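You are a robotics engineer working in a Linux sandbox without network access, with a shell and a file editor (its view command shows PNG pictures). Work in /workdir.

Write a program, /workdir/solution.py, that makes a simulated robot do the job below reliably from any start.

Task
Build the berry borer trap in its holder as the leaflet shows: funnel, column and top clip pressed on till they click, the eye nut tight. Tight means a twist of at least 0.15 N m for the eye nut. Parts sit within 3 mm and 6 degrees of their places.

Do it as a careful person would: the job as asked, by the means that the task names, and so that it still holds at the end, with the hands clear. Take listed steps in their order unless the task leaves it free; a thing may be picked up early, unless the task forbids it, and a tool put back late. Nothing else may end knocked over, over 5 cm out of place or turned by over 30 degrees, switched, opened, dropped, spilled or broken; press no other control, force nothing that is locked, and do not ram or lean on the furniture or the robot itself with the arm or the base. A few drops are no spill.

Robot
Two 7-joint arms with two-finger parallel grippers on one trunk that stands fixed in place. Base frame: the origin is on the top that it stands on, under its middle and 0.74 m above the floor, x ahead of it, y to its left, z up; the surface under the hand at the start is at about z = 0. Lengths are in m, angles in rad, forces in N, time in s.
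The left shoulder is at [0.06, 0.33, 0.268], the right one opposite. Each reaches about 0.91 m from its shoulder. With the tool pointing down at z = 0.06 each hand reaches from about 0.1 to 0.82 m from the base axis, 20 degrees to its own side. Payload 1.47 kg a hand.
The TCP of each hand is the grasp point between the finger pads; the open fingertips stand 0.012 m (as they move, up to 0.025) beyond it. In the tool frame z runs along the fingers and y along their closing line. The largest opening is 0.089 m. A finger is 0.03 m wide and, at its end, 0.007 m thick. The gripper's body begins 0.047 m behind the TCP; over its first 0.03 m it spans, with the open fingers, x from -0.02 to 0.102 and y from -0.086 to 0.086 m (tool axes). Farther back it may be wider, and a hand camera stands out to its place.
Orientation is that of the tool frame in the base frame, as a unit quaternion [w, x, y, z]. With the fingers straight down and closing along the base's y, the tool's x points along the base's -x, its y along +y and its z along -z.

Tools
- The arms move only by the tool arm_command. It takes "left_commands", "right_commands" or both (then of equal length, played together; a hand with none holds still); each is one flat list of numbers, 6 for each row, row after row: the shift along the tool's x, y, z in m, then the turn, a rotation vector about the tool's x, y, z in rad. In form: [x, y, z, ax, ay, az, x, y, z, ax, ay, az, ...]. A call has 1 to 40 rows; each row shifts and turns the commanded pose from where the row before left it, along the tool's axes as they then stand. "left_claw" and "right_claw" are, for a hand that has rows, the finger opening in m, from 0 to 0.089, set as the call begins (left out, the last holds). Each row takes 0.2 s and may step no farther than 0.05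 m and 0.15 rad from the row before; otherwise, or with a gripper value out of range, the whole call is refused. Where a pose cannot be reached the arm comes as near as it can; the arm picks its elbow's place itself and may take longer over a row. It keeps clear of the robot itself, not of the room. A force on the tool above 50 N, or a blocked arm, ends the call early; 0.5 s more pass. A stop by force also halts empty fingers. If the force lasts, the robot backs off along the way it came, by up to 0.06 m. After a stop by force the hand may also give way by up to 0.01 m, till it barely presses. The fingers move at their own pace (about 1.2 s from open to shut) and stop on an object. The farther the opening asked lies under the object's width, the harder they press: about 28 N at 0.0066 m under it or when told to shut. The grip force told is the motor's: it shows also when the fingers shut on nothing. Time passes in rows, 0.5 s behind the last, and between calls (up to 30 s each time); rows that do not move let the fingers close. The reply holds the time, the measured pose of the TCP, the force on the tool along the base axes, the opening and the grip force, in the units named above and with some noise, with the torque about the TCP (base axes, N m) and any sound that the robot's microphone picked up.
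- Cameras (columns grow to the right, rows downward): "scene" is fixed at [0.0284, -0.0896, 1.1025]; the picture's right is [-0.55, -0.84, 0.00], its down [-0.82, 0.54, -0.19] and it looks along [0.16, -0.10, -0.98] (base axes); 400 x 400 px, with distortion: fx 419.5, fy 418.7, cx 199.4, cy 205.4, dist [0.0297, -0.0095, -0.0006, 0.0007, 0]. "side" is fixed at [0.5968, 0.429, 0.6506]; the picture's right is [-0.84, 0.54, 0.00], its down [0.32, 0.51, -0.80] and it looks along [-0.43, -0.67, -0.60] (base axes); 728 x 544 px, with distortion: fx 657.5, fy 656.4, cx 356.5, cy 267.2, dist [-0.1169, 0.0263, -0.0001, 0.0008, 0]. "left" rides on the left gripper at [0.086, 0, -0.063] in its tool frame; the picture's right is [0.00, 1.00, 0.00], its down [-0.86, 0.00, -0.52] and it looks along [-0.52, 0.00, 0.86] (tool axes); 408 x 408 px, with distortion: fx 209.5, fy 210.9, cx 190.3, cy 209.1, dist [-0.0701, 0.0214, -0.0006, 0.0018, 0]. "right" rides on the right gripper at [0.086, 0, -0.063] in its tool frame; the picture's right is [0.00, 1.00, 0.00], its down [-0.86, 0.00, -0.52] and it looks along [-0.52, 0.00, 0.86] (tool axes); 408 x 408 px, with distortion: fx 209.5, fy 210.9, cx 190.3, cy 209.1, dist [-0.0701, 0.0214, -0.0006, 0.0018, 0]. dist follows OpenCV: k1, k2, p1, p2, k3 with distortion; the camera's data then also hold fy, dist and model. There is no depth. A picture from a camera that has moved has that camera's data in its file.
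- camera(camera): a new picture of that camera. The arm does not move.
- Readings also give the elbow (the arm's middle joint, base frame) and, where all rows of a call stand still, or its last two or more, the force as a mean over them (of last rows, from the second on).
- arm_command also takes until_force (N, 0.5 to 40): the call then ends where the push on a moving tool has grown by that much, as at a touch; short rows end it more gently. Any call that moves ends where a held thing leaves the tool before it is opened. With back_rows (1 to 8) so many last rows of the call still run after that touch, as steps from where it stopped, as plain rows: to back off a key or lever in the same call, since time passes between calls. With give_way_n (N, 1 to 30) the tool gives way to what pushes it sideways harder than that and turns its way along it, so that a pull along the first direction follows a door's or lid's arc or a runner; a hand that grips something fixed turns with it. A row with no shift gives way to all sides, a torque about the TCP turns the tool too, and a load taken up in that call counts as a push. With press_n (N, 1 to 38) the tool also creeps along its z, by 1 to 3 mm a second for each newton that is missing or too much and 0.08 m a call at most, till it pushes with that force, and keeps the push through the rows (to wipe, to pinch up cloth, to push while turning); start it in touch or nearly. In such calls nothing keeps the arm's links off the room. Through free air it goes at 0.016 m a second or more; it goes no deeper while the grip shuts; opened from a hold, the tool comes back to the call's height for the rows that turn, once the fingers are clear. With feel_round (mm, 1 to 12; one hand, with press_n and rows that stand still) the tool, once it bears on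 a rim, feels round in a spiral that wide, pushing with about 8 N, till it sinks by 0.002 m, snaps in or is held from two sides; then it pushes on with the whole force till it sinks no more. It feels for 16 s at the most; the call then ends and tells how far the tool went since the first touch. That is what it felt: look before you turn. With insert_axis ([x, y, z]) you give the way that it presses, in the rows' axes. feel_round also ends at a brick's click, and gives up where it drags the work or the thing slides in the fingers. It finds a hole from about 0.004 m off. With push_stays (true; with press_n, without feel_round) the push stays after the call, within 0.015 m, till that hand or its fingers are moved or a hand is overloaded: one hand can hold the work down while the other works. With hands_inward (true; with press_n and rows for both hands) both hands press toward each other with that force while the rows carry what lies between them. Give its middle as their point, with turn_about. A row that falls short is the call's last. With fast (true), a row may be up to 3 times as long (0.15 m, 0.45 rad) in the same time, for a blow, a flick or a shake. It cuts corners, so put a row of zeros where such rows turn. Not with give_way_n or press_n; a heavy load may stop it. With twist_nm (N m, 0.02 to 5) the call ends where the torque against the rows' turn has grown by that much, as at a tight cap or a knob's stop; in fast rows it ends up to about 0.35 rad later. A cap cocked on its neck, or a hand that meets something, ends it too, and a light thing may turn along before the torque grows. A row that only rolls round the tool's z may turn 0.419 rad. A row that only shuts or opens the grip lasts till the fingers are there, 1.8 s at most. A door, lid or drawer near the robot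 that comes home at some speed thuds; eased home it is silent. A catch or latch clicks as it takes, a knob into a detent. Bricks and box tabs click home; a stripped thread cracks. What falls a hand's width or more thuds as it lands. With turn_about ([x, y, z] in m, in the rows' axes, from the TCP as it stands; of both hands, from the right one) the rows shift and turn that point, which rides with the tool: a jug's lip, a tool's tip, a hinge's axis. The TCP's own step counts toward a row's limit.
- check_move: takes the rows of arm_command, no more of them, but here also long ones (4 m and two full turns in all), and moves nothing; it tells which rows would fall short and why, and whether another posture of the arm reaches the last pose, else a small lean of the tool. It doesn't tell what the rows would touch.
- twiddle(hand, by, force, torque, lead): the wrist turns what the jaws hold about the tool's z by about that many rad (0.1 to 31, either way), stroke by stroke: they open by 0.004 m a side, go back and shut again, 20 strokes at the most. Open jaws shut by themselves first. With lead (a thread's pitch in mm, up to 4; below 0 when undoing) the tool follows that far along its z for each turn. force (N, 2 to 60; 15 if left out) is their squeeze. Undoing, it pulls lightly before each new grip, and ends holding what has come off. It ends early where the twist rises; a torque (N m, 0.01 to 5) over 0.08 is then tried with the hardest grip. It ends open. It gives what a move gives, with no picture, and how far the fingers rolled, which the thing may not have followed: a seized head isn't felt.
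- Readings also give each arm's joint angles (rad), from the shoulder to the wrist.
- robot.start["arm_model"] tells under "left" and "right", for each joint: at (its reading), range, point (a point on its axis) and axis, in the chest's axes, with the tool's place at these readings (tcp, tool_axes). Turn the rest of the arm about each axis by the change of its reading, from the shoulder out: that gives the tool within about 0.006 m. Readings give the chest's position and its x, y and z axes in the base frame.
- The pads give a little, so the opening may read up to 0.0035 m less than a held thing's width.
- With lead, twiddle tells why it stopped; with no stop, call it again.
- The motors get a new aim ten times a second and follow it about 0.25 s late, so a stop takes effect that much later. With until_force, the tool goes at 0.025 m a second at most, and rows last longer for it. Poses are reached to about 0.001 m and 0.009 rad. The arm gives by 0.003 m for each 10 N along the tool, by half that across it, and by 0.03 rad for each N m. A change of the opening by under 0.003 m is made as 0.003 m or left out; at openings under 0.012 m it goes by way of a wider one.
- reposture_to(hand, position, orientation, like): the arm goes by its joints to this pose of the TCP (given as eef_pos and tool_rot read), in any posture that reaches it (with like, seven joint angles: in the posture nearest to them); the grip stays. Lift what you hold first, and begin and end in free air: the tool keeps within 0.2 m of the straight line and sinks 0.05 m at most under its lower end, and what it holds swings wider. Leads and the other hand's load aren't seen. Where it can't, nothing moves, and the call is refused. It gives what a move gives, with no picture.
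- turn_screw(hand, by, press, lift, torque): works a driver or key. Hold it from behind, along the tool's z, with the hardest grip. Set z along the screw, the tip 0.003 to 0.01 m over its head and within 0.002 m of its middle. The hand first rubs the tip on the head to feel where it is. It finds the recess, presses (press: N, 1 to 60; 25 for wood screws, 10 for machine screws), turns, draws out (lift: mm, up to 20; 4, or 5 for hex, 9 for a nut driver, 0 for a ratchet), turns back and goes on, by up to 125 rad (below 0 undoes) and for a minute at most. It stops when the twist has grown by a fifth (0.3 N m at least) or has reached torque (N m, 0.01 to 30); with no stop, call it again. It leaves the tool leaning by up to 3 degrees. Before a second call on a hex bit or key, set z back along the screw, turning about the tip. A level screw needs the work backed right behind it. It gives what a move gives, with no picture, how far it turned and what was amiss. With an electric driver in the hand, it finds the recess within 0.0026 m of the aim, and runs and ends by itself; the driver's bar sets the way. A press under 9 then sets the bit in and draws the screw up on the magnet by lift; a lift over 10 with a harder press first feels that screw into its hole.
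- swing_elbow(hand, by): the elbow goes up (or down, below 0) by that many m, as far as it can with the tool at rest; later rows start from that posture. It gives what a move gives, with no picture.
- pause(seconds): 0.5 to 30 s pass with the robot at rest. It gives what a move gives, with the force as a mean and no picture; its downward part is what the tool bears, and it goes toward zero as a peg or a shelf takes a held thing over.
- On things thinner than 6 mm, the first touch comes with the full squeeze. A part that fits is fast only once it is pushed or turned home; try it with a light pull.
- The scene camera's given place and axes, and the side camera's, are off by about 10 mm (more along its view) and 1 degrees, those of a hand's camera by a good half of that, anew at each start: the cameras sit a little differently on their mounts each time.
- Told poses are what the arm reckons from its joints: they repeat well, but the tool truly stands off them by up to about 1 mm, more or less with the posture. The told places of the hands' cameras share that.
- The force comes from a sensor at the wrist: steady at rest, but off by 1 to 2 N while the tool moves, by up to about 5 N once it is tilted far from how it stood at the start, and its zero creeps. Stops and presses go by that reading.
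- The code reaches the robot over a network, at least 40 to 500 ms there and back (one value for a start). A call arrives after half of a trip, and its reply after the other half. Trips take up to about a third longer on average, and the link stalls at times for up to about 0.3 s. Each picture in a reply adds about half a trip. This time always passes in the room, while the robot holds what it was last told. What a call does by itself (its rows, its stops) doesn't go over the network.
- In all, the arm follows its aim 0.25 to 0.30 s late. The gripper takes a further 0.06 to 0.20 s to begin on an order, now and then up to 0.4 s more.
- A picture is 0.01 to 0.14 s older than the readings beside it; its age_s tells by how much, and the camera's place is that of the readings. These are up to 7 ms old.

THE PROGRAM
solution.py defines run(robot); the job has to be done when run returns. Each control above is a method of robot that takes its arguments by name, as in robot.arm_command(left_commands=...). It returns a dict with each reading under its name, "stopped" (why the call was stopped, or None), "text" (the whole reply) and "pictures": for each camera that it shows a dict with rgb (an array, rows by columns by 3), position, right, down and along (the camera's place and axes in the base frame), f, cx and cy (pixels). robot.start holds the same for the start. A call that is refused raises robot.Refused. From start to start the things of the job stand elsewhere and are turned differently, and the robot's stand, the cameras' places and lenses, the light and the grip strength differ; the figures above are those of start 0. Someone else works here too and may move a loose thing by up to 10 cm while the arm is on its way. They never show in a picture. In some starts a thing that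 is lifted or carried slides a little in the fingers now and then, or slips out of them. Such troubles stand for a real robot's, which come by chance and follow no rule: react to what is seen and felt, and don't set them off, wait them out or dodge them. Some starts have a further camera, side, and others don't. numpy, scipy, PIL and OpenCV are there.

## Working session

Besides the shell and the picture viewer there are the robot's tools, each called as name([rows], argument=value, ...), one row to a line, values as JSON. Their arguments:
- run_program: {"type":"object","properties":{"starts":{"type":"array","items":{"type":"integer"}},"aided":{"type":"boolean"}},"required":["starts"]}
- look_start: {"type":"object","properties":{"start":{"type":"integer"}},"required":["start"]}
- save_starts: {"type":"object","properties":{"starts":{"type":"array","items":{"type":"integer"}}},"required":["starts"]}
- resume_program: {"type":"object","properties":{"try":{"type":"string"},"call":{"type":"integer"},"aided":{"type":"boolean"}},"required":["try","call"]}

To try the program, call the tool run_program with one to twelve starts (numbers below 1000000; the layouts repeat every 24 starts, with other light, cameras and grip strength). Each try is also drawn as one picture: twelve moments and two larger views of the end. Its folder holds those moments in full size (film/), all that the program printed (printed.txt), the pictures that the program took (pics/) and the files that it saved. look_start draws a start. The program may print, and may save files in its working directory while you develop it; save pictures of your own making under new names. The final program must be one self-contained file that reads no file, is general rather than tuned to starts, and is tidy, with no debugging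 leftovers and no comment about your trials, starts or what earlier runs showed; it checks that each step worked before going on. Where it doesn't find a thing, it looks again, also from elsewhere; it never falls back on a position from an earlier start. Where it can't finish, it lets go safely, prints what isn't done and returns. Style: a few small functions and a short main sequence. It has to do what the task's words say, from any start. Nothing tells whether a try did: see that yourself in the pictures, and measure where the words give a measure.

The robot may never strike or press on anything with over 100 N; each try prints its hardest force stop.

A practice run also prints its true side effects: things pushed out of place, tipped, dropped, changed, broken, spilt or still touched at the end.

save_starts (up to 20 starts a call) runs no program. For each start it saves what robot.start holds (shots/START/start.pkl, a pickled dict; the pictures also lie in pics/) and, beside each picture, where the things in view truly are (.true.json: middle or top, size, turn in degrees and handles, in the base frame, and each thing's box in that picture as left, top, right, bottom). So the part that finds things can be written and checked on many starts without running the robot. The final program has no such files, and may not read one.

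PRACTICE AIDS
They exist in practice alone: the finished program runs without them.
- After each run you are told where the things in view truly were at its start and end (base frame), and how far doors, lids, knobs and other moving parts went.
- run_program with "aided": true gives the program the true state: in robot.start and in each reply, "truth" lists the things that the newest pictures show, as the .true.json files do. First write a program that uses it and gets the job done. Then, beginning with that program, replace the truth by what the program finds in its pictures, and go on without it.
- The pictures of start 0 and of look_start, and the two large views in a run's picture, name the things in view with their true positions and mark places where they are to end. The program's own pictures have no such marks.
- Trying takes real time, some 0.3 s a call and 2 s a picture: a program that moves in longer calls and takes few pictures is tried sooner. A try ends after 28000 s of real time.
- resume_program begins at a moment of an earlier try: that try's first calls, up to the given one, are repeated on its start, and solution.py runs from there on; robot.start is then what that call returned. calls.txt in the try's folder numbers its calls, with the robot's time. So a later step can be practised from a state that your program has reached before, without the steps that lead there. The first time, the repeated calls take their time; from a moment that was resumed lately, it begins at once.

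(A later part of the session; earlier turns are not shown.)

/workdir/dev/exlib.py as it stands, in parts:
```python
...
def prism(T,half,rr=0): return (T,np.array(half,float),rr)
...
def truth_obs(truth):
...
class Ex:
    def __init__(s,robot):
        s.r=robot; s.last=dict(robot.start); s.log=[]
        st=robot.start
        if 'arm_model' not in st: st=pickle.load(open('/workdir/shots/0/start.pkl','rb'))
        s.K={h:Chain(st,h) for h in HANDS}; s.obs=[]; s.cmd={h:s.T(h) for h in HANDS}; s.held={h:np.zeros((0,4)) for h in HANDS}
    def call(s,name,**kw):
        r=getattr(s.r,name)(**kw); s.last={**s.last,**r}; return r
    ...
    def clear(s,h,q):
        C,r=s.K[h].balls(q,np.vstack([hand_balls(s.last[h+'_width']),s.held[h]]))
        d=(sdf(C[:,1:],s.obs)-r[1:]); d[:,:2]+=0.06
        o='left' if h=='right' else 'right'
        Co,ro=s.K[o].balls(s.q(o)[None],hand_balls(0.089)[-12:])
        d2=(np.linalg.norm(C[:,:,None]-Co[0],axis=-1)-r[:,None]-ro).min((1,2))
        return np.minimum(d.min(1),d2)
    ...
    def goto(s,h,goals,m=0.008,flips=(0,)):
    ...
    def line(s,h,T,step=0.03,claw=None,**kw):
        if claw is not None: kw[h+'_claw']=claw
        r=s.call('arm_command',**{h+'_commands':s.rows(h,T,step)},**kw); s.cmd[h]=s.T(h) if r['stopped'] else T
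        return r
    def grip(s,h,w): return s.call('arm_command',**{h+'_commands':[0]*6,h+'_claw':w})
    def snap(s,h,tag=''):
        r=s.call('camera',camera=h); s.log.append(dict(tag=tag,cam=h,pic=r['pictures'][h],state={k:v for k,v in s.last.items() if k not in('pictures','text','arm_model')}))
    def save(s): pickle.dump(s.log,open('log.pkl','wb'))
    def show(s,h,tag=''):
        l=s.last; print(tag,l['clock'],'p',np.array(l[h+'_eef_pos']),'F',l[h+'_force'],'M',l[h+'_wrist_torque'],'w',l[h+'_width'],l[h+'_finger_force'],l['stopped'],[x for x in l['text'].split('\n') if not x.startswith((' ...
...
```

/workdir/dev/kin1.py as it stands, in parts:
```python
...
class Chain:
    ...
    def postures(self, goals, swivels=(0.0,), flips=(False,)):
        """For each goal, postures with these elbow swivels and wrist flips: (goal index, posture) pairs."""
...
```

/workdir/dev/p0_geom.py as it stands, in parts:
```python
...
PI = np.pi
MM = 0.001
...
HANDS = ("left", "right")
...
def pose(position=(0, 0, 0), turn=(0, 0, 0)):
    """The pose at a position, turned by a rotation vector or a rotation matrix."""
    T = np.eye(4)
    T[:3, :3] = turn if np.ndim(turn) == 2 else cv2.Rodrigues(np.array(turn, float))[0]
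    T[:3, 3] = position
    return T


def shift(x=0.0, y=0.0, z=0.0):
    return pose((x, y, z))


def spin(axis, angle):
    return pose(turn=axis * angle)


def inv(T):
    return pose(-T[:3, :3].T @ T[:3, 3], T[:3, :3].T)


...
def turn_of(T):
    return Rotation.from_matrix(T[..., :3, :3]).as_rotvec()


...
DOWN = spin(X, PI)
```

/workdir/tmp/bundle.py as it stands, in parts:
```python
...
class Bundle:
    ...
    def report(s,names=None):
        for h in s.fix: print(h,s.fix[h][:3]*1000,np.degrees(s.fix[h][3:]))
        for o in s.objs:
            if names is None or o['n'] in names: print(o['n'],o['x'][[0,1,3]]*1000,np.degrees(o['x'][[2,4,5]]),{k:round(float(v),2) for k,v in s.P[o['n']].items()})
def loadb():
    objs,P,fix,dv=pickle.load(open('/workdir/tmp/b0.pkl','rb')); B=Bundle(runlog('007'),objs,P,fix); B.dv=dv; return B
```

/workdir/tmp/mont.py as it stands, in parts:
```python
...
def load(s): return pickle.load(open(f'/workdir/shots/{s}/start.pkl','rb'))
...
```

View /workdir/start0/pics/000_side.png

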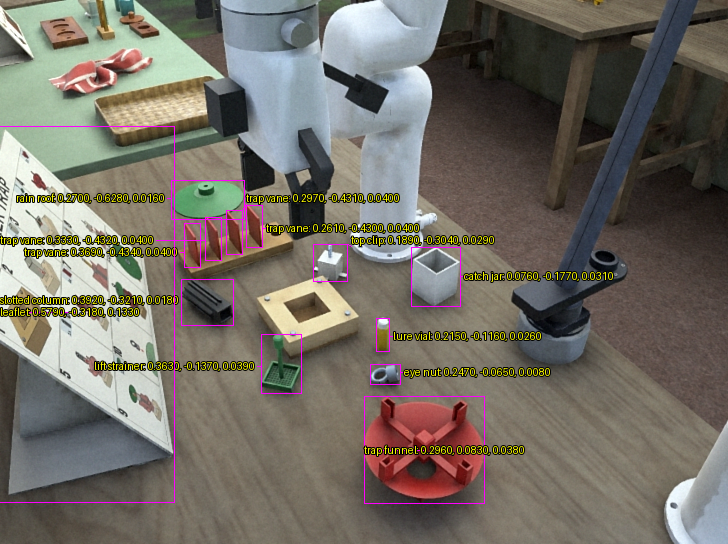

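```bash
cd /workdir && cat shots/0/*side*.true.json 2>/dev/null | head -c 5000; ls shots/0; cat dev/ex3.py; cat tmp/base.py tmp/bundle.py tmp/sheet.py tmp/m.py
```

```text
pics
start.pkl
def run(robot):
    b=Ex(robot); tr=robot.start['truth']; b.obs=truth_obs(tr)
    b.obs+= [prism(shift(0.288,-0.213,0.018),(0.062,0.062,0.018)),prism(shift(0.3,-0.431,0.008),(0.095,0.035,0.008))]
    park={'left':pose((0.15,0.6,0.35))@DOWN,'right':pose((0.15,-0.6,0.35))@DOWN}
    for h in HANDS: print(b.goto(h,[park[h]@spin(Z,a) for a in (0,1,-1)]))
    print(view((0,0,0),0,1.03,0.1))
    P={t['name']:np.array(t['centre']) for t in tr}; P['holder']=np.array([0.288,-0.213,0.025]); P['rack']=np.array([0.3,-0.431,0.02])
    jobs=[('right','holder',0.13),('right','slotted column',0.085),('right','lift strainer',0.085),('right','rack',0.15),('right','rain roof',0.12),('right','top clip',0.075),('left','eye nut',0.06),('left','lure vial',0.07),('left','catch jar',0.1),('left','trap funnel',0.12)]
    cur='right'
    for h,n,d in jobs:
        if h!=cur: b.goto(cur,[park[cur]]); cur=h
        for k,az in enumerate(np.radians([0,60,120,180,240,300])):
            els=(0.35,0.5,0.7,0.9,1.1) if k%2==0 else (1.35,1.15,0.9)
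            G=[view(P[n],az+da,el,d*f,off) for f in (1,1.25,1.5) for el in els for da in (0,0.25,-0.25) for off in (0.2,0.0,0.4)]
            i=b.goto(h,G)
            print(n,k,i)
            if i is not None: b.snap(h,n)
    b.save()
import sys,glob,json,os
for f in ('p0_geom','kin1','p1_shape','models','view0','exlib'): exec(open(f'/workdir/dev/{f}.py').read())
def runlog(n): return pickle.load(open(glob.glob(f'/workdir/runs/{n}*/log.pkl')[0],'rb'))
def stateT(st,h):
    w,x,y,z=st[h+'_tool_rot']; return pose(st[h+'_eef_pos'],Rotation.from_quat([x,y,z,w]).as_matrix())
exec(open('/workdir/tmp/base.py').read())
import copy
from scipy.optimize import least_squares
def rest(n,p):
    if n=='column': return shift(z=p['r']*MM)@spin(Y,PI/2)@shift(z=-p['H']/2*MM)
    if n=='nut': return shift(z=8*MM)@spin(X,np.radians(110))@shift(z=-19*MM)
    return np.eye(4)
def objT(o,P):
    x=o['x']; T=pose((x[0],x[1],x[3]),Z*x[2])@pose(turn=(x[4],x[5],0)); return T@rest(o['n'],P[o['n']])
class Bundle:
    def __init__(s,L,objs,P,fix):
        s.L=L; s.objs=objs; s.P=P; s.fix=fix; s.V=[View(e['pic']) for e in L]; s.dv=[np.zeros(6) for e in L]
    def setviews(s):
        for v,e,d in zip(s.V,s.L,s.dv):
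            f=s.fix[e['cam']]; v.pose=pose(d[:3])@v.told@pose(f[:3],f[3:])@pose(turn=d[3:])
    def shapes(s): return {n:Shape(solids(n,s.P[n])) for n in {o['n'] for o in s.objs}}
    def visible(s,vi,oi,S):
        v=s.V[vi]; o=s.objs[oi]; T=objT(o,s.P); sh=S[o['n']]; eye=v.pose[:3,3]
        idx=sh.visible_edges(apply(inv(T),eye)); W=apply(T,sh.points[idx]); C=apply(inv(v.pose),W); uv=v.pixels(C)
        ok=(C[:,2]>0.03)&(uv>4).all(1)&(uv<403).all(1)&~((uv[:,1]>235)&(np.abs(np.abs(uv[:,0]-195)-120)<65))&(uv[:,1]<380)&(np.linalg.norm(C[:,:2],axis=1)<1.4*C[:,2])
        idx,W=idx[ok],W[ok]
        for j,p in enumerate(s.objs):
            if j!=oi and len(idx):
                Ti=inv(objT(p,s.P)); h=S[p['n']].hides(apply(Ti,W),apply(Ti,eye)); idx,W=idx[~h],W[~h]
        return idx,W,sh.along[idx]@T[:3,:3].T
    def step(s,reach,names,dims,cams=True,perview=False,maxd=0.2,views=None):
        s.setviews(); S=s.shapes(); cols={}; rows=[]; rhs=[]; wts=[]; tags=[]
        def col(k): return cols.setdefault(k,len(cols))
        dP={}
        for n in names:
            for k in dims.get(n,()):
                p=dict(s.P[n]); p[k]+=1e-3; dP[n,k]=(Shape(solids(n,p)).all_points,)
                a=dP[n,k][0]
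                dP[n,k]=(apply(rest(n,p),a)-apply(rest(n,s.P[n]),S[n].all_points))[S[n].free]/1e-3 if a.shape==S[n].all_points.shape else None
        for vi,(v,e) in enumerate(zip(s.V,s.L)):
            if views is not None and vi not in views: continue
            for oi,o in enumerate(s.objs):
                if o['n'] not in names or np.linalg.norm(objT(o,s.P)[:3,3]-v.pose[:3,3])>maxd: continue
                idx,W,A=s.visible(vi,oi,S)
                if len(idx)<10: continue
                uv=v.project(W); t=unit(v.project(W+1e-4*A)-uv); n=t[:,::-1]*[1,-1]
                off,st=find_edges(v,uv,n,reach)
                G=np.stack([((v.project(W+1e-5*a)-uv)*n).sum(1)/1e-5 for a in np.eye(3)],1)
                J={}; x=o['x']; c=np.array([x[0],x[1],x[3]]); Rz=spin(Z,x[2])[:3,:3]
                J[col((oi,0))]=G[:,0]; J[col((oi,1))]=G[:,1]; J[col((oi,2))]=(G*np.cross(Z,W-c)).sum(1)
                for k in o.get('free',()): J[col((oi,k))]=G[:,2] if k==3 else (G*np.cross(Rz[:,k-4],W-c)).sum(1)
                for k in dims.get(o['n'],()):
                    if dP[o['n'],k] is not None: J[col((o['n'],k))]=(G*(dP[o['n'],k][idx]@(objT(o,s.P)@inv(rest(o['n'],s.P[o['n']])))[:3,:3].T)).sum(1)
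                R=v.pose[:3,:3]; c=v.pose[:3,3]
                for k in range(3):
                    if cams: J[col((e['cam'],k))]=-G@R[:,k]; J[col((e['cam'],3+k))]=-(G*np.cross(R[:,k],W-c)).sum(1)
                    if perview: J[col(('v',vi,k))]=-G[:,k]; J[col(('v',vi,3+k))]=-(G*np.cross(R[:,k],W-c)).sum(1)
                rows.append(J); rhs.append(off); wts.append(np.clip(st/0.1,0,1)**2); tags+=[(vi,oi)]*len(off)
        A=np.zeros((sum(map(len,rhs)),len(cols))); i=0
        for J,r in zip(rows,rhs):
            for k,c in J.items(): A[i:i+len(r),k]=c
            i+=len(r)
        b=np.concatenate(rhs); w0=np.concatenate(wts); lam=np.zeros(len(cols)); pr=np.zeros(len(cols))
        for k,c in cols.items():
            if k[0]=='v': lam[c]=1/(0.0005 if k[2]<3 else 0.002)**2; pr[c]=-s.dv[k[1]][k[2]]
            elif k[0] in s.P: lam[c]=1/0.7**2
            else: lam[c]=1/0.02**2
        r=b; sig=max(0.35,reach/5)
        for it in range(6):
            w=w0/(1+(r/sig)**2)**(1 if it<2 else 2)/sig**2; x=np.linalg.solve(A.T@(A*w[:,None])+np.diag(lam),A.T@(w*b)+lam*pr); r=b-A@x
        for k,c in cols.items():
            if k[0]=='v': s.dv[k[1]][k[2]]+=x[c]
            elif k[0] in HANDS: s.fix[k[0]][k[1]]+=x[c]
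            elif k[0] in s.P: s.P[k[0]][k[1]]+=x[c]
            else: s.objs[k[0]]['x'][k[1]]+=x[c]
        return np.median(np.abs(r[w0>0.5]))
    def draw(s,vis,out,cols=3,scale=2,crop=(0,0,408,408)):
        s.setviews(); S=s.shapes(); ims=[]
        for vi in vis:
            v=s.V[vi]; im=cv2.resize((255*(v.rgb[:,:,::-1]/255.)**0.75).astype(np.uint8),None,fx=scale,fy=scale,interpolation=cv2.INTER_CUBIC)
            for oi in range(len(s.objs)):
                idx,W,A=s.visible(vi,oi,S)
                for u in v.project(W): cv2.circle(im,tuple(int(round(8*((x+0.5)*scale-0.5))) for x in u),8,(255,255,0),-1,shift=3)
            im=im[int(crop[1]*scale):int(crop[3]*scale),int(crop[0]*scale):int(crop[2]*scale)][::-1,::-1].copy(); cv2.putText(im,str(vi),(5,20),0,0.6,(0,255,255),2); ims.append(im)
        while len(ims)%cols: ims.append(np.zeros_like(ims[0]))
        cv2.imwrite(out,np.vstack([np.hstack(ims[i:i+cols]) for i in range(0,len(ims),cols)]))
    def save(s,f='/workdir/tmp/b0.pkl'): pickle.dump((s.objs,s.P,s.fix,s.dv),open(f,'wb'))
    def report(s,names=None):
        for h in s.fix: print(h,s.fix[h][:3]*1000,np.degrees(s.fix[h][3:]))
        for o in s.objs:
            if names is None or o['n'] in names: print(o['n'],o['x'][[0,1,3]]*1000,np.degrees(o['x'][[2,4,5]]),{k:round(float(v),2) for k,v in s.P[o['n']].items()})
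def loadb():
    objs,P,fix,dv=pickle.load(open('/workdir/tmp/b0.pkl','rb')); B=Bundle(runlog('007'),objs,P,fix); B.dv=dv; return B
import sys,pickle,cv2,numpy as np,glob
def sheet(run,tag,out,scale=1.5,cols=3,crop=None,rot=True):
    L=pickle.load(open(glob.glob(f'/workdir/runs/{run}*/log.pkl')[0],'rb'))
    ims=[]
    for i,e in enumerate(L):
        if e['tag'] not in tag.split(','): continue
        im=e['pic']['rgb'][:,:,::-1]
        if crop: im=im[crop[1]:crop[3],crop[0]:crop[2]]
        if rot and e['cam'] in('left','right'): im=im[::-1,::-1]
        im=cv2.resize(im,None,fx=scale,fy=scale,interpolation=cv2.INTER_CUBIC)
        cv2.putText(im,f"{i} {e['tag']}",(5,20),0,0.6,(0,255,255),2); ims.append(im)
    H=max(i.shape[0] for i in ims); W=max(i.shape[1] for i in ims)
    ims=[cv2.copyMakeBorder(i,0,H-i.shape[0],0,W-i.shape[1],0) for i in ims]
    while len(ims)%cols: ims.append(np.zeros_like(ims[0]))
    cv2.imwrite(out,np.vstack([np.hstack(ims[i:i+cols]) for i in range(0,len(ims),cols)]))
if __name__=='__main__':
    a=sys.argv; sheet(a[1],a[2],a[3],float(a[4]) if len(a)>4 else 1.5,int(a[5]) if len(a)>5 else 3,eval(a[6]) if len(a)>6 else None)
import sys,cv2,numpy as np,glob
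# usage: m.py out cols scale rot files...
out,cols,scale,rot=sys.argv[1],int(sys.argv[2]),float(sys.argv[3]),int(sys.argv[4])
ims=[]
for f in sys.argv[5:]:
    im=cv2.imread(f)
    if rot: im=im[::-1,::-1]
    im=cv2.resize(im,None,fx=scale,fy=scale,interpolation=cv2.INTER_CUBIC)
    cv2.putText(im,f.split('/')[-1][:-4],(5,20),0,0.6,(0,255,255),2)
    ims.append(im)
H=max(i.shape[0] for i in ims); W=max(i.shape[1] for i in ims)
ims=[cv2.copyMakeBorder(i,0,H-i.shape[0],0,W-i.shape[1],0) for i in ims]
while len(ims)%cols: ims.append(np.zeros_like(ims[0]))
cv2.imwrite(out,np.vstack([np.hstack(ims[i:i+cols]) for i in range(0,len(ims),cols)]))
```

```bash
cd /workdir && cat > tmp/t.py <<'E'
exec(open('/workdir/tmp/bundle.py').read())
B=loadb(); B.report()
print([(i,e['tag'],e['cam']) for i,e in enumerate(B.L)])
st=pickle.load(open('/workdir/shots/0/start.pkl','rb'))
print(st.keys()); print(st['text'])
for k in st['arm_model']['left']: print(k, st['arm_model']['left'][k])
E
python3 tmp/t.py; ls shots/0/pics; cat shots/0/pics/*side*.true.json | tr -d ' \n' | head -c 3000; python3 tmp/sheet.py 007 'trap funnel,eye nut' tmp/a.png 1.0 4
```

```text
left [ 2.2094 -1.4279 -3.7433] [ 0.2277 -0.349  -0.1869]
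right [ 0.9742  3.0682 15.4561] [-0.2833  0.6115  0.5944]
holder [ 280.283  -215.4505    0.    ] [-2.2056  0.      0.    ] {'W': 110.14, 'w': 51.68, 'H': 33.13, 'F': 6.0}
jar [  77.9736 -177.7577    0.    ] [-82.2979   0.       0.    ] {'W': 50.0, 'w': 44.68, 'H': 62.0, 'F': 2.5}
strainer [ 364.197  -137.2428    0.    ] [-136.3688    0.        0.    ] {'W': 42.0, 'w': 36.0, 'h': 9.13, 'f': 2.0, 'd': 5.76, 'D': 13.07, 'z0': 61.24, 'H': 78.0, 'c': 2.29}
funnel [296.4923  83.1905   0.    ] [99.3364  0.      0.    ] {'S': 57.06, 's': 14.38, 'z1': 23.47, 'd1': 42.95, 'D': 134.0, 'zr': 49.66, 't': -0.0, 'sw': 4.93, 'zs': 49.93, 'hub': 26.03, 'B': 17.1, 'c': 1.78, 'zb': 68.27, 'p0': 52.03, 'p1': 65.31, 'pw': 4.74, 'ps': 1.76, 'H': 76.0, 'pb': 62.37}
column [ 392.4434 -321.3345    0.    ] [104.0437   0.       0.    ] {'W': 24.0, 'w': 18.67, 'H': 85.0, 'r': 18.0, 'a': 1.87, 'b': 4.86, 'z0': 0.07, 'z1': 72.98}
vial [ 215.3016 -115.8019    0.    ] [0.3096 0.     0.    ] {'D': 16.0, 'd': 14.18, 'h': 41.8, 'H': 52.0, 'c': 1.68}
clip [ 188.7722 -303.8476    0.    ] [-142.7319    0.        0.    ] {'W': 30.96, 'H': 32.73, 'L': 28.0, 'tw': 4.01, 'th': 3.53, 'd': 5.88, 'T': 57.0}
roof [ 270.2658 -628.0427    0.    ] [-2.412  0.     0.   ] {'D': 136.0, 't': 3.06, 'd': 37.99, 'z': 19.96, 'hub': 30.02, 'H': 31.0, 'hole': 7.37}
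nut [247.5937 -64.7847  -0.3831] [54.2421 -0.0048  0.089 ] {'D': 22.0, 'h': 13.0, 'R': 11.01, 'r': 2.98, 'zc': 24.22, 'hole': 8.24}
rack [ 312.9293 -432.0338    0.    ] [-92.3056   0.       0.    ] {'x0': -114.57, 'x1': 74.56, 'W': 70.07, 'H': 19.78}
vane [ 261.5038 -429.9541    3.7764] [-92.4666   0.0185  -0.0101] {'W': 49.0, 't': 3.0, 'H': 72.0}
vane [ 297.6564 -431.3917    3.7363] [-92.3517   0.0729  -0.0545] {'W': 49.0, 't': 3.0, 'H': 72.0}
vane [ 333.6636 -432.8542    3.7034] [-92.4172  -0.0212  -0.09  ] {'W': 49.0, 't': 3.0, 'H': 72.0}
vane [ 369.7058 -434.2381    3.9242] [-92.379    0.1088   0.0095] {'W': 49.0, 't': 3.0, 'H': 72.0}
[(0, 'holder', 'right'), (1, 'holder', 'right'), (2, 'holder', 'right'), (3, 'holder', 'right'), (4, 'holder', 'right'), (5, 'holder', 'right'), (6, 'slotted column', 'right'), (7, 'slotted column', 'right'), (8, 'slotted column', 'right'), (9, 'slotted column', 'right'), (10, 'slotted column', 'right'), (11, 'slotted column', 'right'), (12, 'lift strainer', 'right'), (13, 'lift strainer', 'right'), (14, 'lift strainer', 'right'), (15, 'lift strainer', 'right'), (16, 'lift strainer', 'right'), (17, 'lift strainer', 'right'), (18, 'rack', 'right'), (19, 'rack', 'right'), (20, 'rack', 'right'), (21, 'rack', 'right'), (22, 'rack', 'right'), (23, 'rack', 'right'), (24, 'rain roof', 'right'), (25, 'rain roof', 'right'), (26, 'rain roof', 'right'), (27, 'rain roof', 'right'), (28, 'rain roof', 'right'), (29, 'rain roof', 'right'), (30, 'top clip', 'right'), (31, 'eye nut', 'left'), (32, 'eye nut', 'left'), (33, 'eye nut', 'left'), (34, 'eye nut', 'left'), (35, 'lure vial', 'left'), (36, 'lure vial', 'left'), (37, 'lure vial', 'left'), (38, 'lure vial', 'left'), (39, 'catch jar', 'left'), (40, 'catch jar', 'left'), (41, 'catch jar', 'left'), (42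, 'trap funnel', 'left'), (43, 'trap funnel', 'left'), (44, 'trap funnel', 'left'), (45, 'trap funnel', 'left'), (46, 'trap funnel', 'left'), (47, 'trap funnel', 'left')]
dict_keys(['stopped', 'text', 'clock', 'left_eef_pos', 'left_tool_rot', 'left_force', 'left_wrist_torque', 'left_width', 'left_finger_force', 'left_joint angles', 'left_elbow', 'right_eef_pos', 'right_tool_rot', 'right_force', 'right_wrist_torque', 'right_width', 'right_finger_force', 'right_joint angles', 'right_elbow', 'chest position', 'chest axes', 'pictures', 'arm_model'])
clock: 0.0
left_eef_pos: [0.3901, -0.0434, 0.3379]
left_tool_rot: [-0.001, -0.002, 1.0, -0.001]
left_force: [0.0, 0.0, 0.0]
left_wrist_torque: [0.0, 0.0, 0.0]
left_width: 0.0888
left_finger_force: 0.0
left_joint angles: [0.78, 0.068, 0.07, 1.646, -0.003, 1.428, -2.288]
left_elbow: [0.1089, 0.277, 0.557]
right_eef_pos: [0.1861, -0.7103, 0.3138]
right_tool_rot: [0.0, 0.0, 1.0, 0.0]
right_force: [0.0, 0.0, 0.0]
right_wrist_torque: [0.0, 0.0, 0.0]
right_width: 0.0888
right_finger_force: 0.0
right_joint angles: [-1.628, -0.284, 0.328, 2.07, 0.093, 1.342, 1.808]
right_elbow: [0.079, -0.2968, 0.563]
chest position: [0.0001, -0.0001, 0.2681]
chest axes: [[1.0, -0.0004, 0.0], [0.0004, 1.0, 0.0], [0.0, 0.0, 1.0]]
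at [0.77929, 0.06737, 0.06946, 1.64637, -0.00314, 1.4275, -2.28813]
range [[-3.05433, 3.05433], [-2.02458, 2.05949], [-3.05433, 3.05433], [-0.05236, 3.15905], [-3.05433, 3.05433], [-1.65806, 3.10669], [-3.05433, 3.05433]]
point [[0.06, 0.33, 0.0], [0.06, 0.33, 0.0], [0.074, 0.3161, 0.2924], [0.1086, 0.2768, 0.2888], [0.3401, 0.0142, 0.3168], [0.3401, 0.0142, 0.3168], [0.3902, -0.043, 0.2198]]
axis [[0.0, 0.0, -1.0], [0.7028, 0.7114, 0.0], [-0.0479, 0.0473, -0.9977], [0.7504, 0.661, -0.0047], [-0.6537, 0.7432, 0.1423], [0.7507, 0.6606, -0.0016], [0.0009, 0.0014, 1.0]]
slides [False, False, False, False, False, False, False]
tcp [0.3901, -0.0432, 0.07]
tool_axes [[-1.0, -0.0043, 0.0009], [-0.0043, 1.0, -0.0014], [-0.0009, -0.0014, -1.0]]
000_left.json
000_left.png
000_left.true.json
000_right.json
000_right.png
000_right.true.json
000_scene.json
000_scene.png
000_scene.true.json
000_side.json
000_side.png
000_side.true.json
{"time_s":0.0,"things":[{"name":"catchjar","centre":[0.076,-0.177,0.031],"size":[0.05,0.05,0.062],"yaw":-82.0,"tilt":0,"foot_top_z":[0.0,0.062],"box":[411,247,460,306]},{"name":"liftstrainer","centre":[0.363,-0.137,0.039],"size":[0.042,0.042,0.078],"yaw":-136.0,"tilt":0,"foot_top_z":[0.0,0.078],"box":[261,334,301,393]},{"name":"trapvane","centre":[0.261,-0.43,0.04],"size":[0.049,0.003,0.072],"yaw":-92.0,"tilt":0,"foot_top_z":[0.004,0.076],"box":[246,205,262,247]},{"name":"trapvane","centre":[0.297,-0.431,0.04],"size":[0.049,0.003,0.072],"yaw":-92.0,"tilt":0,"foot_top_z":[0.004,0.076],"box":[226,210,242,254]},{"name":"trapvane","centre":[0.333,-0.432,0.04],"size":[0.049,0.003,0.072],"yaw":-92.0,"tilt":0,"foot_top_z":[0.004,0.076],"box":[205,217,221,260]},{"name":"trapvane","centre":[0.369,-0.434,0.04],"size":[0.049,0.003,0.072],"yaw":-92.0,"tilt":0,"foot_top_z":[0.004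,0.076],"box":[184,223,200,267]},{"name":"lurevial","centre":[0.215,-0.116,0.026],"size":[0.016,0.016,0.052],"yaw":-127.0,"tilt":0,"foot_top_z":[0.0,0.052],"box":[376,318,389,351]},{"name":"rainroof","centre":[0.27,-0.628,0.016],"size":[0.136,0.136,0.031],"yaw":155.0,"tilt":0,"foot_top_z":[0.0,0.031],"box":[171,180,244,219]},{"name":"trapfunnel","centre":[0.296,0.083,0.038],"size":[0.134,0.134,0.076],"yaw":99.0,"tilt":0,"foot_top_z":[0.0,0.076],"box":[364,396,484,503]},{"name":"slottedcolumn","centre":[0.392,-0.321,0.018],"size":[0.036,0.036,0.085],"yaw":104.0,"tilt":90,"foot_top_z":[0.0,0.036],"box":[181,279,233,325]},{"name":"topclip","centre":[0.189,-0.304,0.029],"size":[0.056,0.056,0.057],"yaw":-143.0,"tilt":0,"foot_top_z":[0.0,0.057],"box":[313,244,347,281]},{"name":"eyenut","centre":[0.247,-0.065,0.008],"size":[0.03,0.022,0.038],"yaw":54.0,"tilt":110,"foot_top_z":[-0.009,0.025],"box":[370,364,400,384]},{"name":"leaflet","centre":[0.579,-0.318,0.133],"size":[0.42,0.193,0.265],"yaw":-103.0,"tilt":0,"foot_top_z":[0.0,0.265],"box":[-21,126,174,502]}]}
```

View /workdir/tmp/a.png

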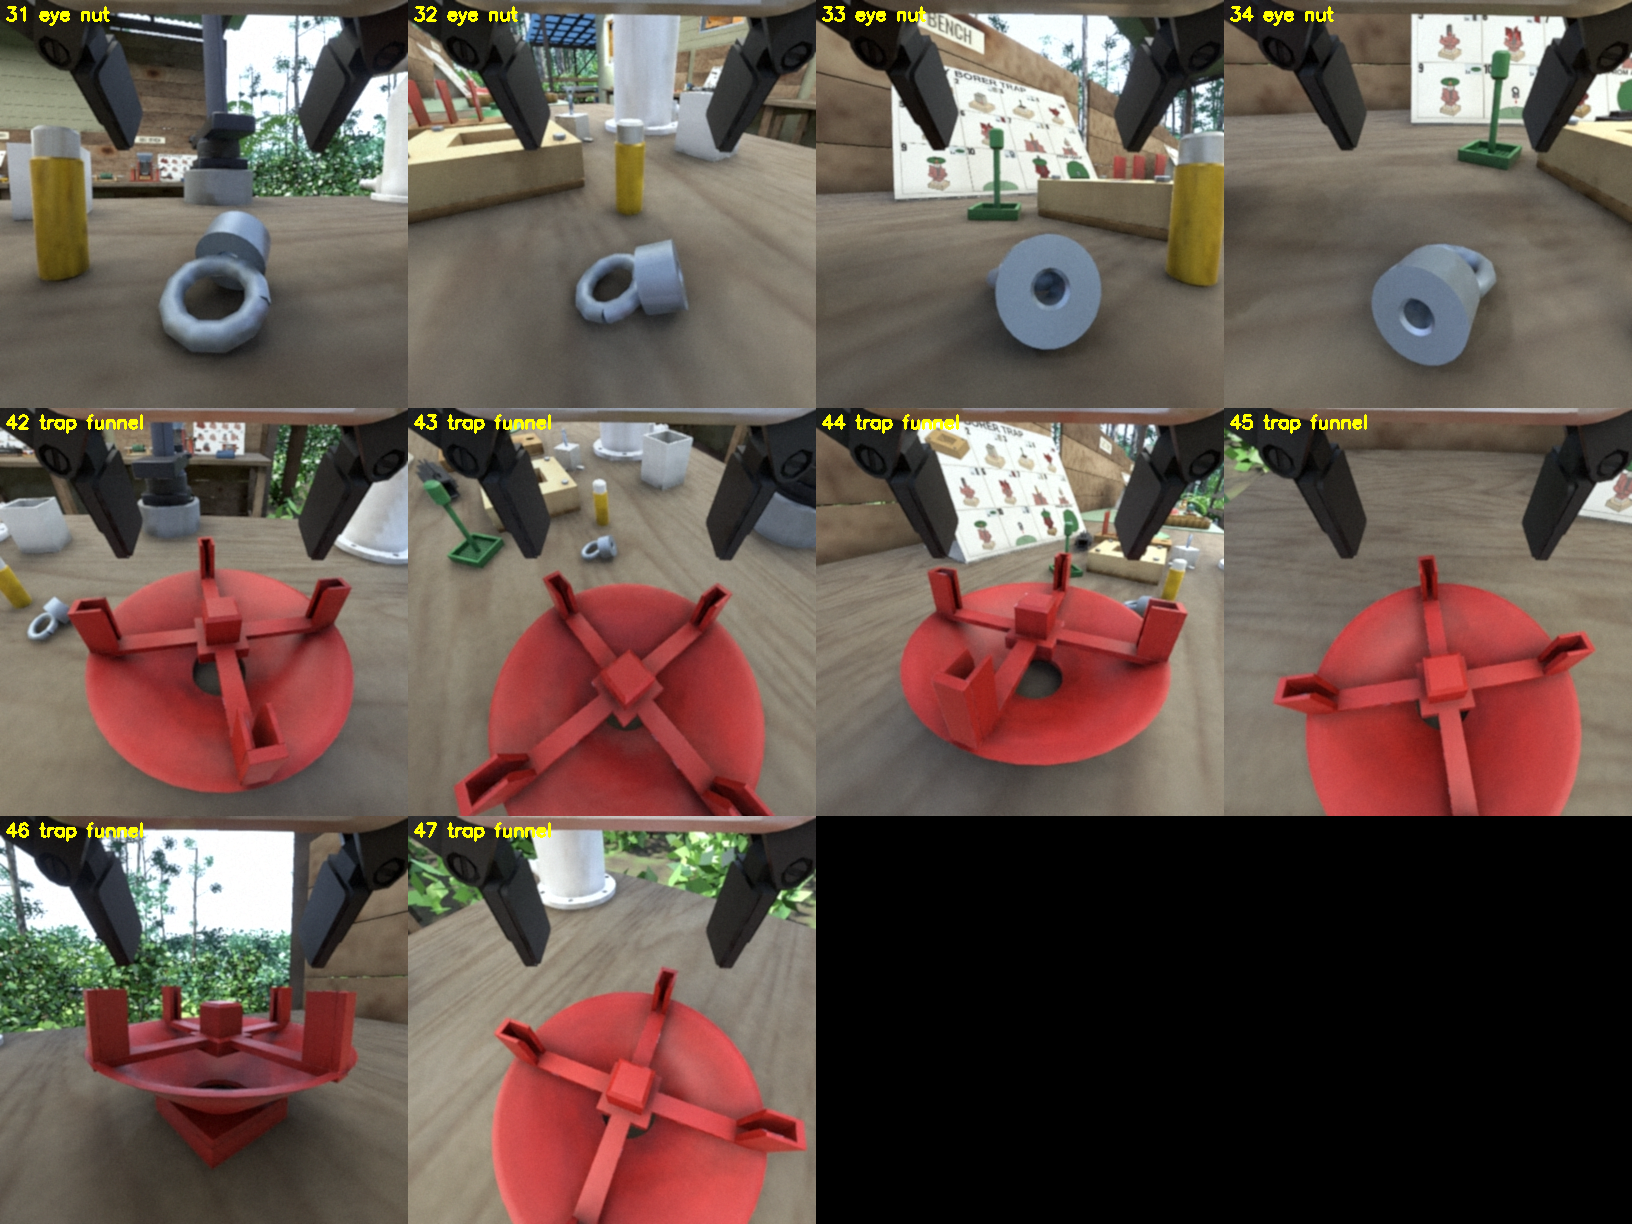

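```bash
cd /workdir && cat > dev/ex4.py <<'E'
R=np.radians
def at(x,y,yaw,z=0): return pose((x*MM,y*MM,z*MM),Z*R(yaw))
HOLD=at(280.283,-215.45,-2.2056)
PP=dict(jar=at(77.97,-177.76,-82.3),strainer=at(364.2,-137.24,-136.37),funnel=at(296.49,83.19,99.34),
 column=at(392.44,-321.33,104.04)@shift(z=0.018)@spin(Y,PI/2)@shift(z=-0.0425),vial=at(215.3,-115.8,0),clip=at(188.77,-303.85,-142.73),roof=at(270.27,-628.04,0),
 nut=at(247.59,-64.78,54.24)@shift(z=0.0076)@spin(X,R(110))@shift(z=-0.019),
 vane0=at(261.5,-429.95,-92.4,4),vane1=at(297.66,-431.39,-92.4,4),vane2=at(333.66,-432.85,-92.4,4),vane3=at(369.7,-434.24,-92.4,4))
PARK={'left':pose((0.15,0.6,0.35))@DOWN,'right':pose((0.15,-0.6,0.35))@DOWN}
def up(T,z): return shift(z=z)@T
def settle(b,h,T,tol=0.0003):
    for i in range(4):
        e=T[:3,3]-b.T(h)[:3,3]
        print('   err',e*1000,np.degrees(turn_of(T@inv(b.T(h)))))
        if np.linalg.norm(e[:2])<tol: break
        C=pose(e*[1,1,0])@b.cmd[h]
        b.line(h,up(C,0.004)); b.line(h,C)
def pick(b,h,Gs,open_,w,lift=0.15,back=0.07,flips=(0,)):
    b.grip(h,open_)
    i=b.goto(h,[G@shift(z=-back) for G in Gs],flips=flips); G=Gs[i]; print('pick',i)
    b.snap(h,'pre')
    b.line(h,G,step=0.02); b.show(h,'at'); print('   err',(G[:3,3]-b.T(h)[:3,3])*1000)
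    b.grip(h,w); b.show(h,'grip'); b.snap(h,'grip')
    T=b.T(h)
    b.line(h,up(G,lift),step=0.03); b.show(h,'lifted'); b.snap(h,'lifted')
    return i,T
def down(b,h,dz,f=6,step=0.004):
    T0=b.cmd[h]; r=b.line(h,up(T0,-dz),step=step,until_force=f); b.show(h,'down'); return r
def hover(b,h,Ts,z=0.05,flips=(0,)):
    i=b.goto(h,[up(T,z) for T in Ts],flips=flips); print('hover',i); return Ts[i]
def four(T,G): return [T@spin(Z,k*PI/2)@G for k in range(4)]
def release(b,h,w,back=0.08):
    b.grip(h,w); b.show(h,'open'); b.line(h,b.cmd[h]@shift(z=-back)); b.show(h,'away'); b.snap(h,'after')
def setup(robot):
    b=Ex(robot); tr=pickle.load(open('/workdir/tmp/truth0.pkl','rb')); b.obs=truth_obs(tr)
    b.obs+= [prism(shift(0.28,-0.215,0.018),(0.058,0.058,0.018)),prism(shift(0.3,-0.431,0.008),(0.095,0.035,0.008))]
    return b
def run(robot):
    b=setup(robot)
    try: main(b)
    finally: b.save()
E
python3 - <<'E'
import json,pickle
pickle.dump(json.load(open('/workdir/shots/0/pics/000_side.true.json'))['things'],open('/workdir/tmp/truth0.pkl','wb'))
E
cat > dev/st1.py <<'E'
def main(b):
    for h in HANDS: print(b.goto(h,[PARK[h]@spin(Z,a) for a in (0,1,-1)]))
    h='left'
    G=shift(z=0.062)@DOWN
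    i,T=pick(b,h,four(PP['jar'],G),0.075,0.044,lift=0.12)
    T=hover(b,h,four(HOLD@shift(z=0.006),G),0.12)
    b.line(h,up(T,0.034)); settle(b,h,up(T,0.034)); b.snap(h,'hover')
    down(b,h,0.04)
    b.call('pause',seconds=0.5); b.show(h,'pause')
    b.call('arm_command',left_commands=[0]*12); b.show(h,'zero')
    release(b,h,0.075)
    G=shift(z=0.085)@DOWN
    i,T=pick(b,h,four(PP['strainer'],G),0.04,0.008,lift=0.12)
    T=hover(b,h,four(HOLD@shift(z=0.0085),G),0.12)
    b.line(h,up(T,0.066)); settle(b,h,up(T,0.066)); b.snap(h,'hover')
    down(b,h,0.072)
    release(b,h,0.03)
    G=shift(z=0.0765)@DOWN
    i,T=pick(b,h,four(PP['funnel'],G),0.04,0.008,lift=0.12)
    T=hover(b,h,four(HOLD@shift(z=0.057),G),0.1)
    b.line(h,up(T,0.035)); settle(b,h,up(T,0.035)); b.snap(h,'hover')
    for k in range(3):
        down(b,h,0.04 if k==0 else 0.012,f=(4,10,15)[k],step=0.003); print('foot z',(b.T(h)@inv(G))[2,3]); b.snap(h,'press')
    b.call('arm_command',left_commands=[0]*60,press_n=30); b.show(h,'press30'); b.cmd[h]=b.T(h); print('foot z',(b.T(h)@inv(G))[2,3]); b.snap(h,'press')
    release(b,h,0.04)
E
cat dev/p0_geom.py dev/kin1.py dev/exlib.py dev/ex4.py dev/st1.py > solution.py
```

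```text
(no output)
```

run_program(starts=[0], aided=true)

```text
start 0: the program crashed; ended at 9 s after 3 calls; force stops 0; side effects: none; picture: runs/009_start0/film.png
truly, at the start (base frame, m): catch jar middle [0.076, -0.177, 0.031], turned -82.0 degrees; lift strainer middle [0.363, -0.137, 0.039], turned -136.0 degrees; trap vane middle [0.261, -0.43, 0.04], turned -92.0 degrees; trap vane middle [0.297, -0.431, 0.04], turned -92.0 degrees; trap vane middle [0.333, -0.432, 0.04], turned -92.0 degrees; trap vane middle [0.369, -0.434, 0.04], turned -92.0 degrees; lure vial middle [0.215, -0.116, 0.026], turned -127.0 degrees; rain roof middle [0.27, -0.628, 0.016], turned 155.0 degrees; trap funnel middle [0.296, 0.083, 0.038], turned 99.0 degrees; slotted column middle [0.392, -0.321, 0.018], turned 104.0 degrees; top clip middle [0.189, -0.304, 0.029], turned -143.0 degrees; eye nut middle [0.247, -0.065, 0.008], turned 54.0 degrees; leaflet middle [0.579, -0.318, 0.133], turned -103.0 degrees
truly, at the end (base frame, m): catch jar middle [0.076, -0.177, 0.031], turned -82.0 degrees; lift strainer middle [0.363, -0.137, 0.039], turned -136.0 degrees; trap vane middle [0.261, -0.43, 0.04], turned -92.0 degrees; trap vane middle [0.297, -0.431, 0.04], turned -92.0 degrees; trap vane middle [0.333, -0.432, 0.04], turned -92.0 degrees; trap vane middle [0.369, -0.434, 0.04], turned -92.0 degrees; lure vial middle [0.215, -0.116, 0.026], turned -127.0 degrees; rain roof middle [0.27, -0.628, 0.016], turned 155.0 degrees; trap funnel middle [0.296, 0.083, 0.038], turned 99.0 degrees; slotted column middle [0.392, -0.321, 0.018], turned 104.0 degrees; top clip middle [0.189, -0.304, 0.029], turned -143.0 degrees; eye nut middle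 [0.247, -0.065, 0.008], turned 54.0 degrees
0
0
Traceback (most recent call last):
  File "solution.py", line 266, in run
    try: main(b)
         ~~~~^^^
  File "solution.py", line 272, in main
    i,T=pick(b,h,four(PP['jar'],G),0.075,0.044,lift=0.12)
        ~~~~^^^^^^^^^^^^^^^^^^^^^^^^^^^^^^^^^^^^^^^^^^^^^
  File "solution.py", line 246, in pick
    i=b.goto(h,[G@shift(z=-back) for G in Gs],flips=flips); G=Gs[i]; print('pick',i)
                                                              ~~^^^
TypeError: list indices must be integers or slices, not NoneType
```

```bash
cd /workdir && cat > tmp/t.py <<'E'
exec(open('/workdir/tmp/base.py').read()); exec(open('/workdir/dev/ex4.py').read())
class Rb:
    start=pickle.load(open('/workdir/shots/0/start.pkl','rb'))
b=setup(Rb())
for h in HANDS:
    i,q=b.K[h].postures(PARK[h][None]); b.last[h+'_joint angles']=q[0]
for h in HANDS:
  b.last[h+'_width']=0.07
  for tilt in (0,0.3,-0.3,0.6,-0.6):
    G=shift(z=0.062)@DOWN@spin(Y,tilt)
    Gs=np.array([g@shift(z=-0.07) for g in four(PP['jar'],G)])
    i,q=b.K[h].postures(Gs,(0,-0.5,0.5,-1,1),(0,1))
    c=b.clear(h,q) if len(q) else np.array([])
    print(h,tilt,[(int(a),round(float(x)*1000)) for a,x in zip(i,c)])
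E
python3 tmp/t.py
```

```text
left 0 [(0, -59), (0, -59), (0, -128), (0, -59), (0, -107), (0, -59), (0, -125), (0, -59), (0, -90), (1, -59), (1, -59), (1, -128), (1, -59), (1, -107), (1, -59), (1, -125), (1, -59), (1, -90), (2, -59), (2, -128), (2, -107), (2, -59), (2, -124), (2, -59), (2, -90), (3, -59), (3, -59), (3, -128), (3, -59), (3, -107), (3, -59), (3, -125), (3, -59), (3, -90)]
left 0.3 [(0, 20), (0, 20), (0, -72), (0, 20), (0, 20), (0, -59), (0, 20), (0, -40), (1, -57), (1, -95), (1, -57), (1, -79), (1, -57), (1, -57), (1, -65), (1, -57), (1, -125), (2, -108), (2, -108), (2, -108), (3, 13), (3, -19), (3, 13), (3, 10), (3, -2), (3, 13), (3, -55), (3, -1), (3, 5)]
left -0.3 [(0, -108), (0, -108), (0, -108), (0, -108), (0, -108), (1, 13), (1, -19), (1, 13), (1, 10), (1, -2), (1, 13), (1, -55), (1, -1), (1, 5), (2, 20), (2, 20), (2, -72), (2, -62), (2, 20), (2, -59), (2, -40), (3, -57), (3, -95), (3, -57), (3, -79), (3, -57), (3, -57), (3, -65), (3, -57), (3, -125)]
left 0.6 [(0, 25), (0, -16), (0, 25), (0, -31), (0, 25), (0, 25), (0, -32), (0, 25), (0, 25), (1, -22), (1, -64), (1, -19), (1, -46), (1, -42), (1, -29), (1, -74), (1, -97), (2, -113), (2, -102), (2, -146), (3, 40), (3, 40), (3, 40), (3, 40), (3, 40), (3, 40), (3, 40), (3, 40), (3, 40)]
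left -0.6 [(0, -125), (0, -113), (0, -136), (0, -102), (0, -146), (1, 40), (1, 40), (1, 40), (1, 40), (1, 40), (1, 40), (1, 40), (1, 40), (1, 40), (2, -15), (2, -16), (2, -15), (2, -31), (2, -15), (2, -15), (2, -32), (2, -15), (2, -15), (3, -22), (3, -64), (3, -19), (3, -46), (3, -42), (3, -29), (3, -74), (3, -97)]
right 0 [(0, -18), (0, -18), (0, -27), (0, -18), (0, -27), (0, -18), (1, 14), (1, 14), (1, -27), (1, 14), (1, -27), (1, 14), (2, 22), (2, 22), (2, -27), (2, 22), (2, -27), (2, 22), (3, 14), (3, 14), (3, -27), (3, 14), (3, -27), (3, 14)]
right 0.3 [(0, 20), (0, 18), (0, 23), (0, 23), (1, 5), (1, 5), (1, 5), (2, -39), (3, -1), (3, 33), (3, -13), (3, 33), (3, -4), (3, 33), (3, -14), (3, 33)]
right -0.3 [(0, -44), (0, -44), (1, -1), (1, 33), (1, -13), (1, 33), (1, -4), (1, 33), (1, -14), (1, 2), (2, 20), (2, 20), (2, 18), (2, 28), (2, 25), (3, 5), (3, 5), (3, 5)]
right 0.6 [(0, 25), (0, 15), (0, 25), (0, 25), (0, 25), (0, -3), (1, -11), (1, 11), (1, -10), (1, -24), (1, 11), (1, -32), (1, 11), (3, 21), (3, 40), (3, 17), (3, 40), (3, 26), (3, 40), (3, 17), (3, 40), (3, 40)]
right -0.6 [(1, 21), (1, 40), (1, 17), (1, 40), (1, 26), (1, 40), (1, 17), (1, 36), (1, 40), (2, -15), (2, -15), (2, -15), (2, -15), (2, -15), (2, -15), (2, -15), (3, -11), (3, 11), (3, -10), (3, -24), (3, 11), (3, -32), (3, 11)]
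```

```bash
cd /workdir && python3 - <<'E'
s=open('dev/st1.py').read()
s=s.replace("""    G=shift(z=0.062)@DOWN
""","""    G=shift(z=0.062)@DOWN@spin(Y,0.5)
""")
open('dev/st1.py','w').write(s)
E
cat dev/p0_geom.py dev/kin1.py dev/exlib.py dev/ex4.py dev/st1.py > solution.py
```

```text
(no output)
```

run_program(starts=[0], aided=true)

```text
start 0: the program ran to its end; ended at 81 s after 61 calls; force stops 0; side effects: none; picture: runs/010_start0/film.png
truly, at the start (base frame, m): catch jar middle [0.076, -0.177, 0.031], turned -82.0 degrees; lift strainer middle [0.363, -0.137, 0.039], turned -136.0 degrees; trap vane middle [0.261, -0.43, 0.04], turned -92.0 degrees; trap vane middle [0.297, -0.431, 0.04], turned -92.0 degrees; trap vane middle [0.333, -0.432, 0.04], turned -92.0 degrees; trap vane middle [0.369, -0.434, 0.04], turned -92.0 degrees; lure vial middle [0.215, -0.116, 0.026], turned -127.0 degrees; rain roof middle [0.27, -0.628, 0.016], turned 155.0 degrees; trap funnel middle [0.296, 0.083, 0.038], turned 99.0 degrees; slotted column middle [0.392, -0.321, 0.018], turned 104.0 degrees; top clip middle [0.189, -0.304, 0.029], turned -143.0 degrees; eye nut middle [0.247, -0.065, 0.008], turned 54.0 degrees; leaflet middle [0.579, -0.318, 0.133], turned -103.0 degrees
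truly, at the end (base frame, m): catch jar middle [0.279, -0.216, 0.039], turned 178.0 degrees; lift strainer middle [0.279, -0.216, 0.051], turned -1.0 degrees; trap vane middle [0.261, -0.43, 0.04], turned -92.0 degrees; trap vane middle [0.297, -0.431, 0.04], turned -92.0 degrees; trap vane middle [0.333, -0.432, 0.04], turned -92.0 degrees; trap vane middle [0.369, -0.434, 0.04], turned -92.0 degrees; lure vial middle [0.215, -0.116, 0.026], turned -127.0 degrees; rain roof middle [0.27, -0.628, 0.016], turned 155.0 degrees; trap funnel middle [0.279, -0.216, 0.098], turned -2.0 degrees; slotted column middle [0.392, -0.321, 0.018], turned 104.0 degrees; top clip middle [0.189, -0.304, 0.029], turned -143.0 degrees; eye nut middle [0.247, -0.065, 0.008], turned 54.0 degrees; leaflet middle [0.579, -0.318, 0.133], turned -103.0 degrees
long as the tool got ["stopped in row 18 (left hand): the force on the tool changed by as much as was asked; the commanded pose now lies on the row's line, as far along as the tool got"]
open 52.0 p [ 0.2805 -0.2153  0.0962] F [0.0, -0.5, 0.0] M [0.07, 0.0, 0.0] w 0.0296 0.1 None []
away 53.2 p [ 0.2809 -0.2155  0.1764] F [0.2, -0.3, 0.4] M [0.04, 0.03, 0.0] w 0.0296 0.0 None []
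pick 0
at 58.6 p [0.2966 0.0833 0.0767] F [0.3, -0.1, 0.1] M [0.0, 0.04, -0.01] w 0.0397 0.0 None []
   err [-0.11 -0.11 -0.2 ]
grip 60.1 p [0.2965 0.0835 0.0766] F [0.3, -0.2, 0.1] M [0.0, 0.05, -0.01] w 0.0173 23.9 None []
lifted 61.9 p [0.296  0.0839 0.1968] F [0.4, -0.1, -0.7] M [0.01, 0.05, -0.01] w 0.0173 24.5 None []
hover 0
   err [-0.317 -0.05   0.9  ] [0.1168 0.1123 0.2005]
   err [-0.217  0.15  -0.2  ] [0.1168 0.1123 0.2005]
down 70.7 p [ 0.2805 -0.2157  0.1377] F [0.4, 0.1, 0.5] M [-0.07, 0.04, -0.01] w 0.0173 24.0 stopped in row 13 (left hand): the force on the tool changed by as much as was asked; the commanded pose now lies on the row's line, as far along as the tool got ["stopped in row 13 (left hand): the force on the tool changed by as much as was asked; the commanded pose now lies on the row's line, as far along as the tool got"]
foot z 0.0612007646589621
down 72.3 p [ 0.2804 -0.2159  0.1377] F [0.7, 0.3, 0.8] M [-0.07, 0.0, 0.0] w 0.0173 24.9 stopped in row 5 (left hand): the force on the tool changed by as much as was asked; the commanded pose now lies on the row's line, as far along as the tool got ["stopped in row 5 (left hand): the force on the tool changed by as much as was asked; the commanded pose now lies on the row's line, as far along as the tool got"]
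foot z 0.0612007646589621
down 74.2 p [ 0.2805 -0.2161  0.1377] F [1.2, 0.3, 1.2] M [-0.02, 0.03, 0.01] w 0.0173 24.2 stopped in row 5 (left hand): the force on the tool changed by as much as was asked; the commanded pose now lies on the row's line, as far along as the tool got ["stopped in row 5 (left hand): the force on the tool changed by as much as was asked; the commanded pose now lies on the row's line, as far along as the tool got"]
foot z 0.0612012234506706
press30 77.0 p [ 0.2816 -0.2171  0.136 ] F [-2.8, 11.6, 30.1] M [0.5, 0.24, 0.04] w 0.0173 24.6 None ['heard: snap']
foot z 0.05950275284930896
open 79.3 p [ 0.281  -0.2166  0.1365] F [0.4, -0.2, -0.5] M [0.04, 0.05, -0.01] w 0.0403 0.1 None []
away 80.5 p [ 0.28   -0.2154  0.196 ] F [-0.1, 0.0, -0.1] M [0.01, -0.01, 0.0] w 0.0403 0.1 None []
```

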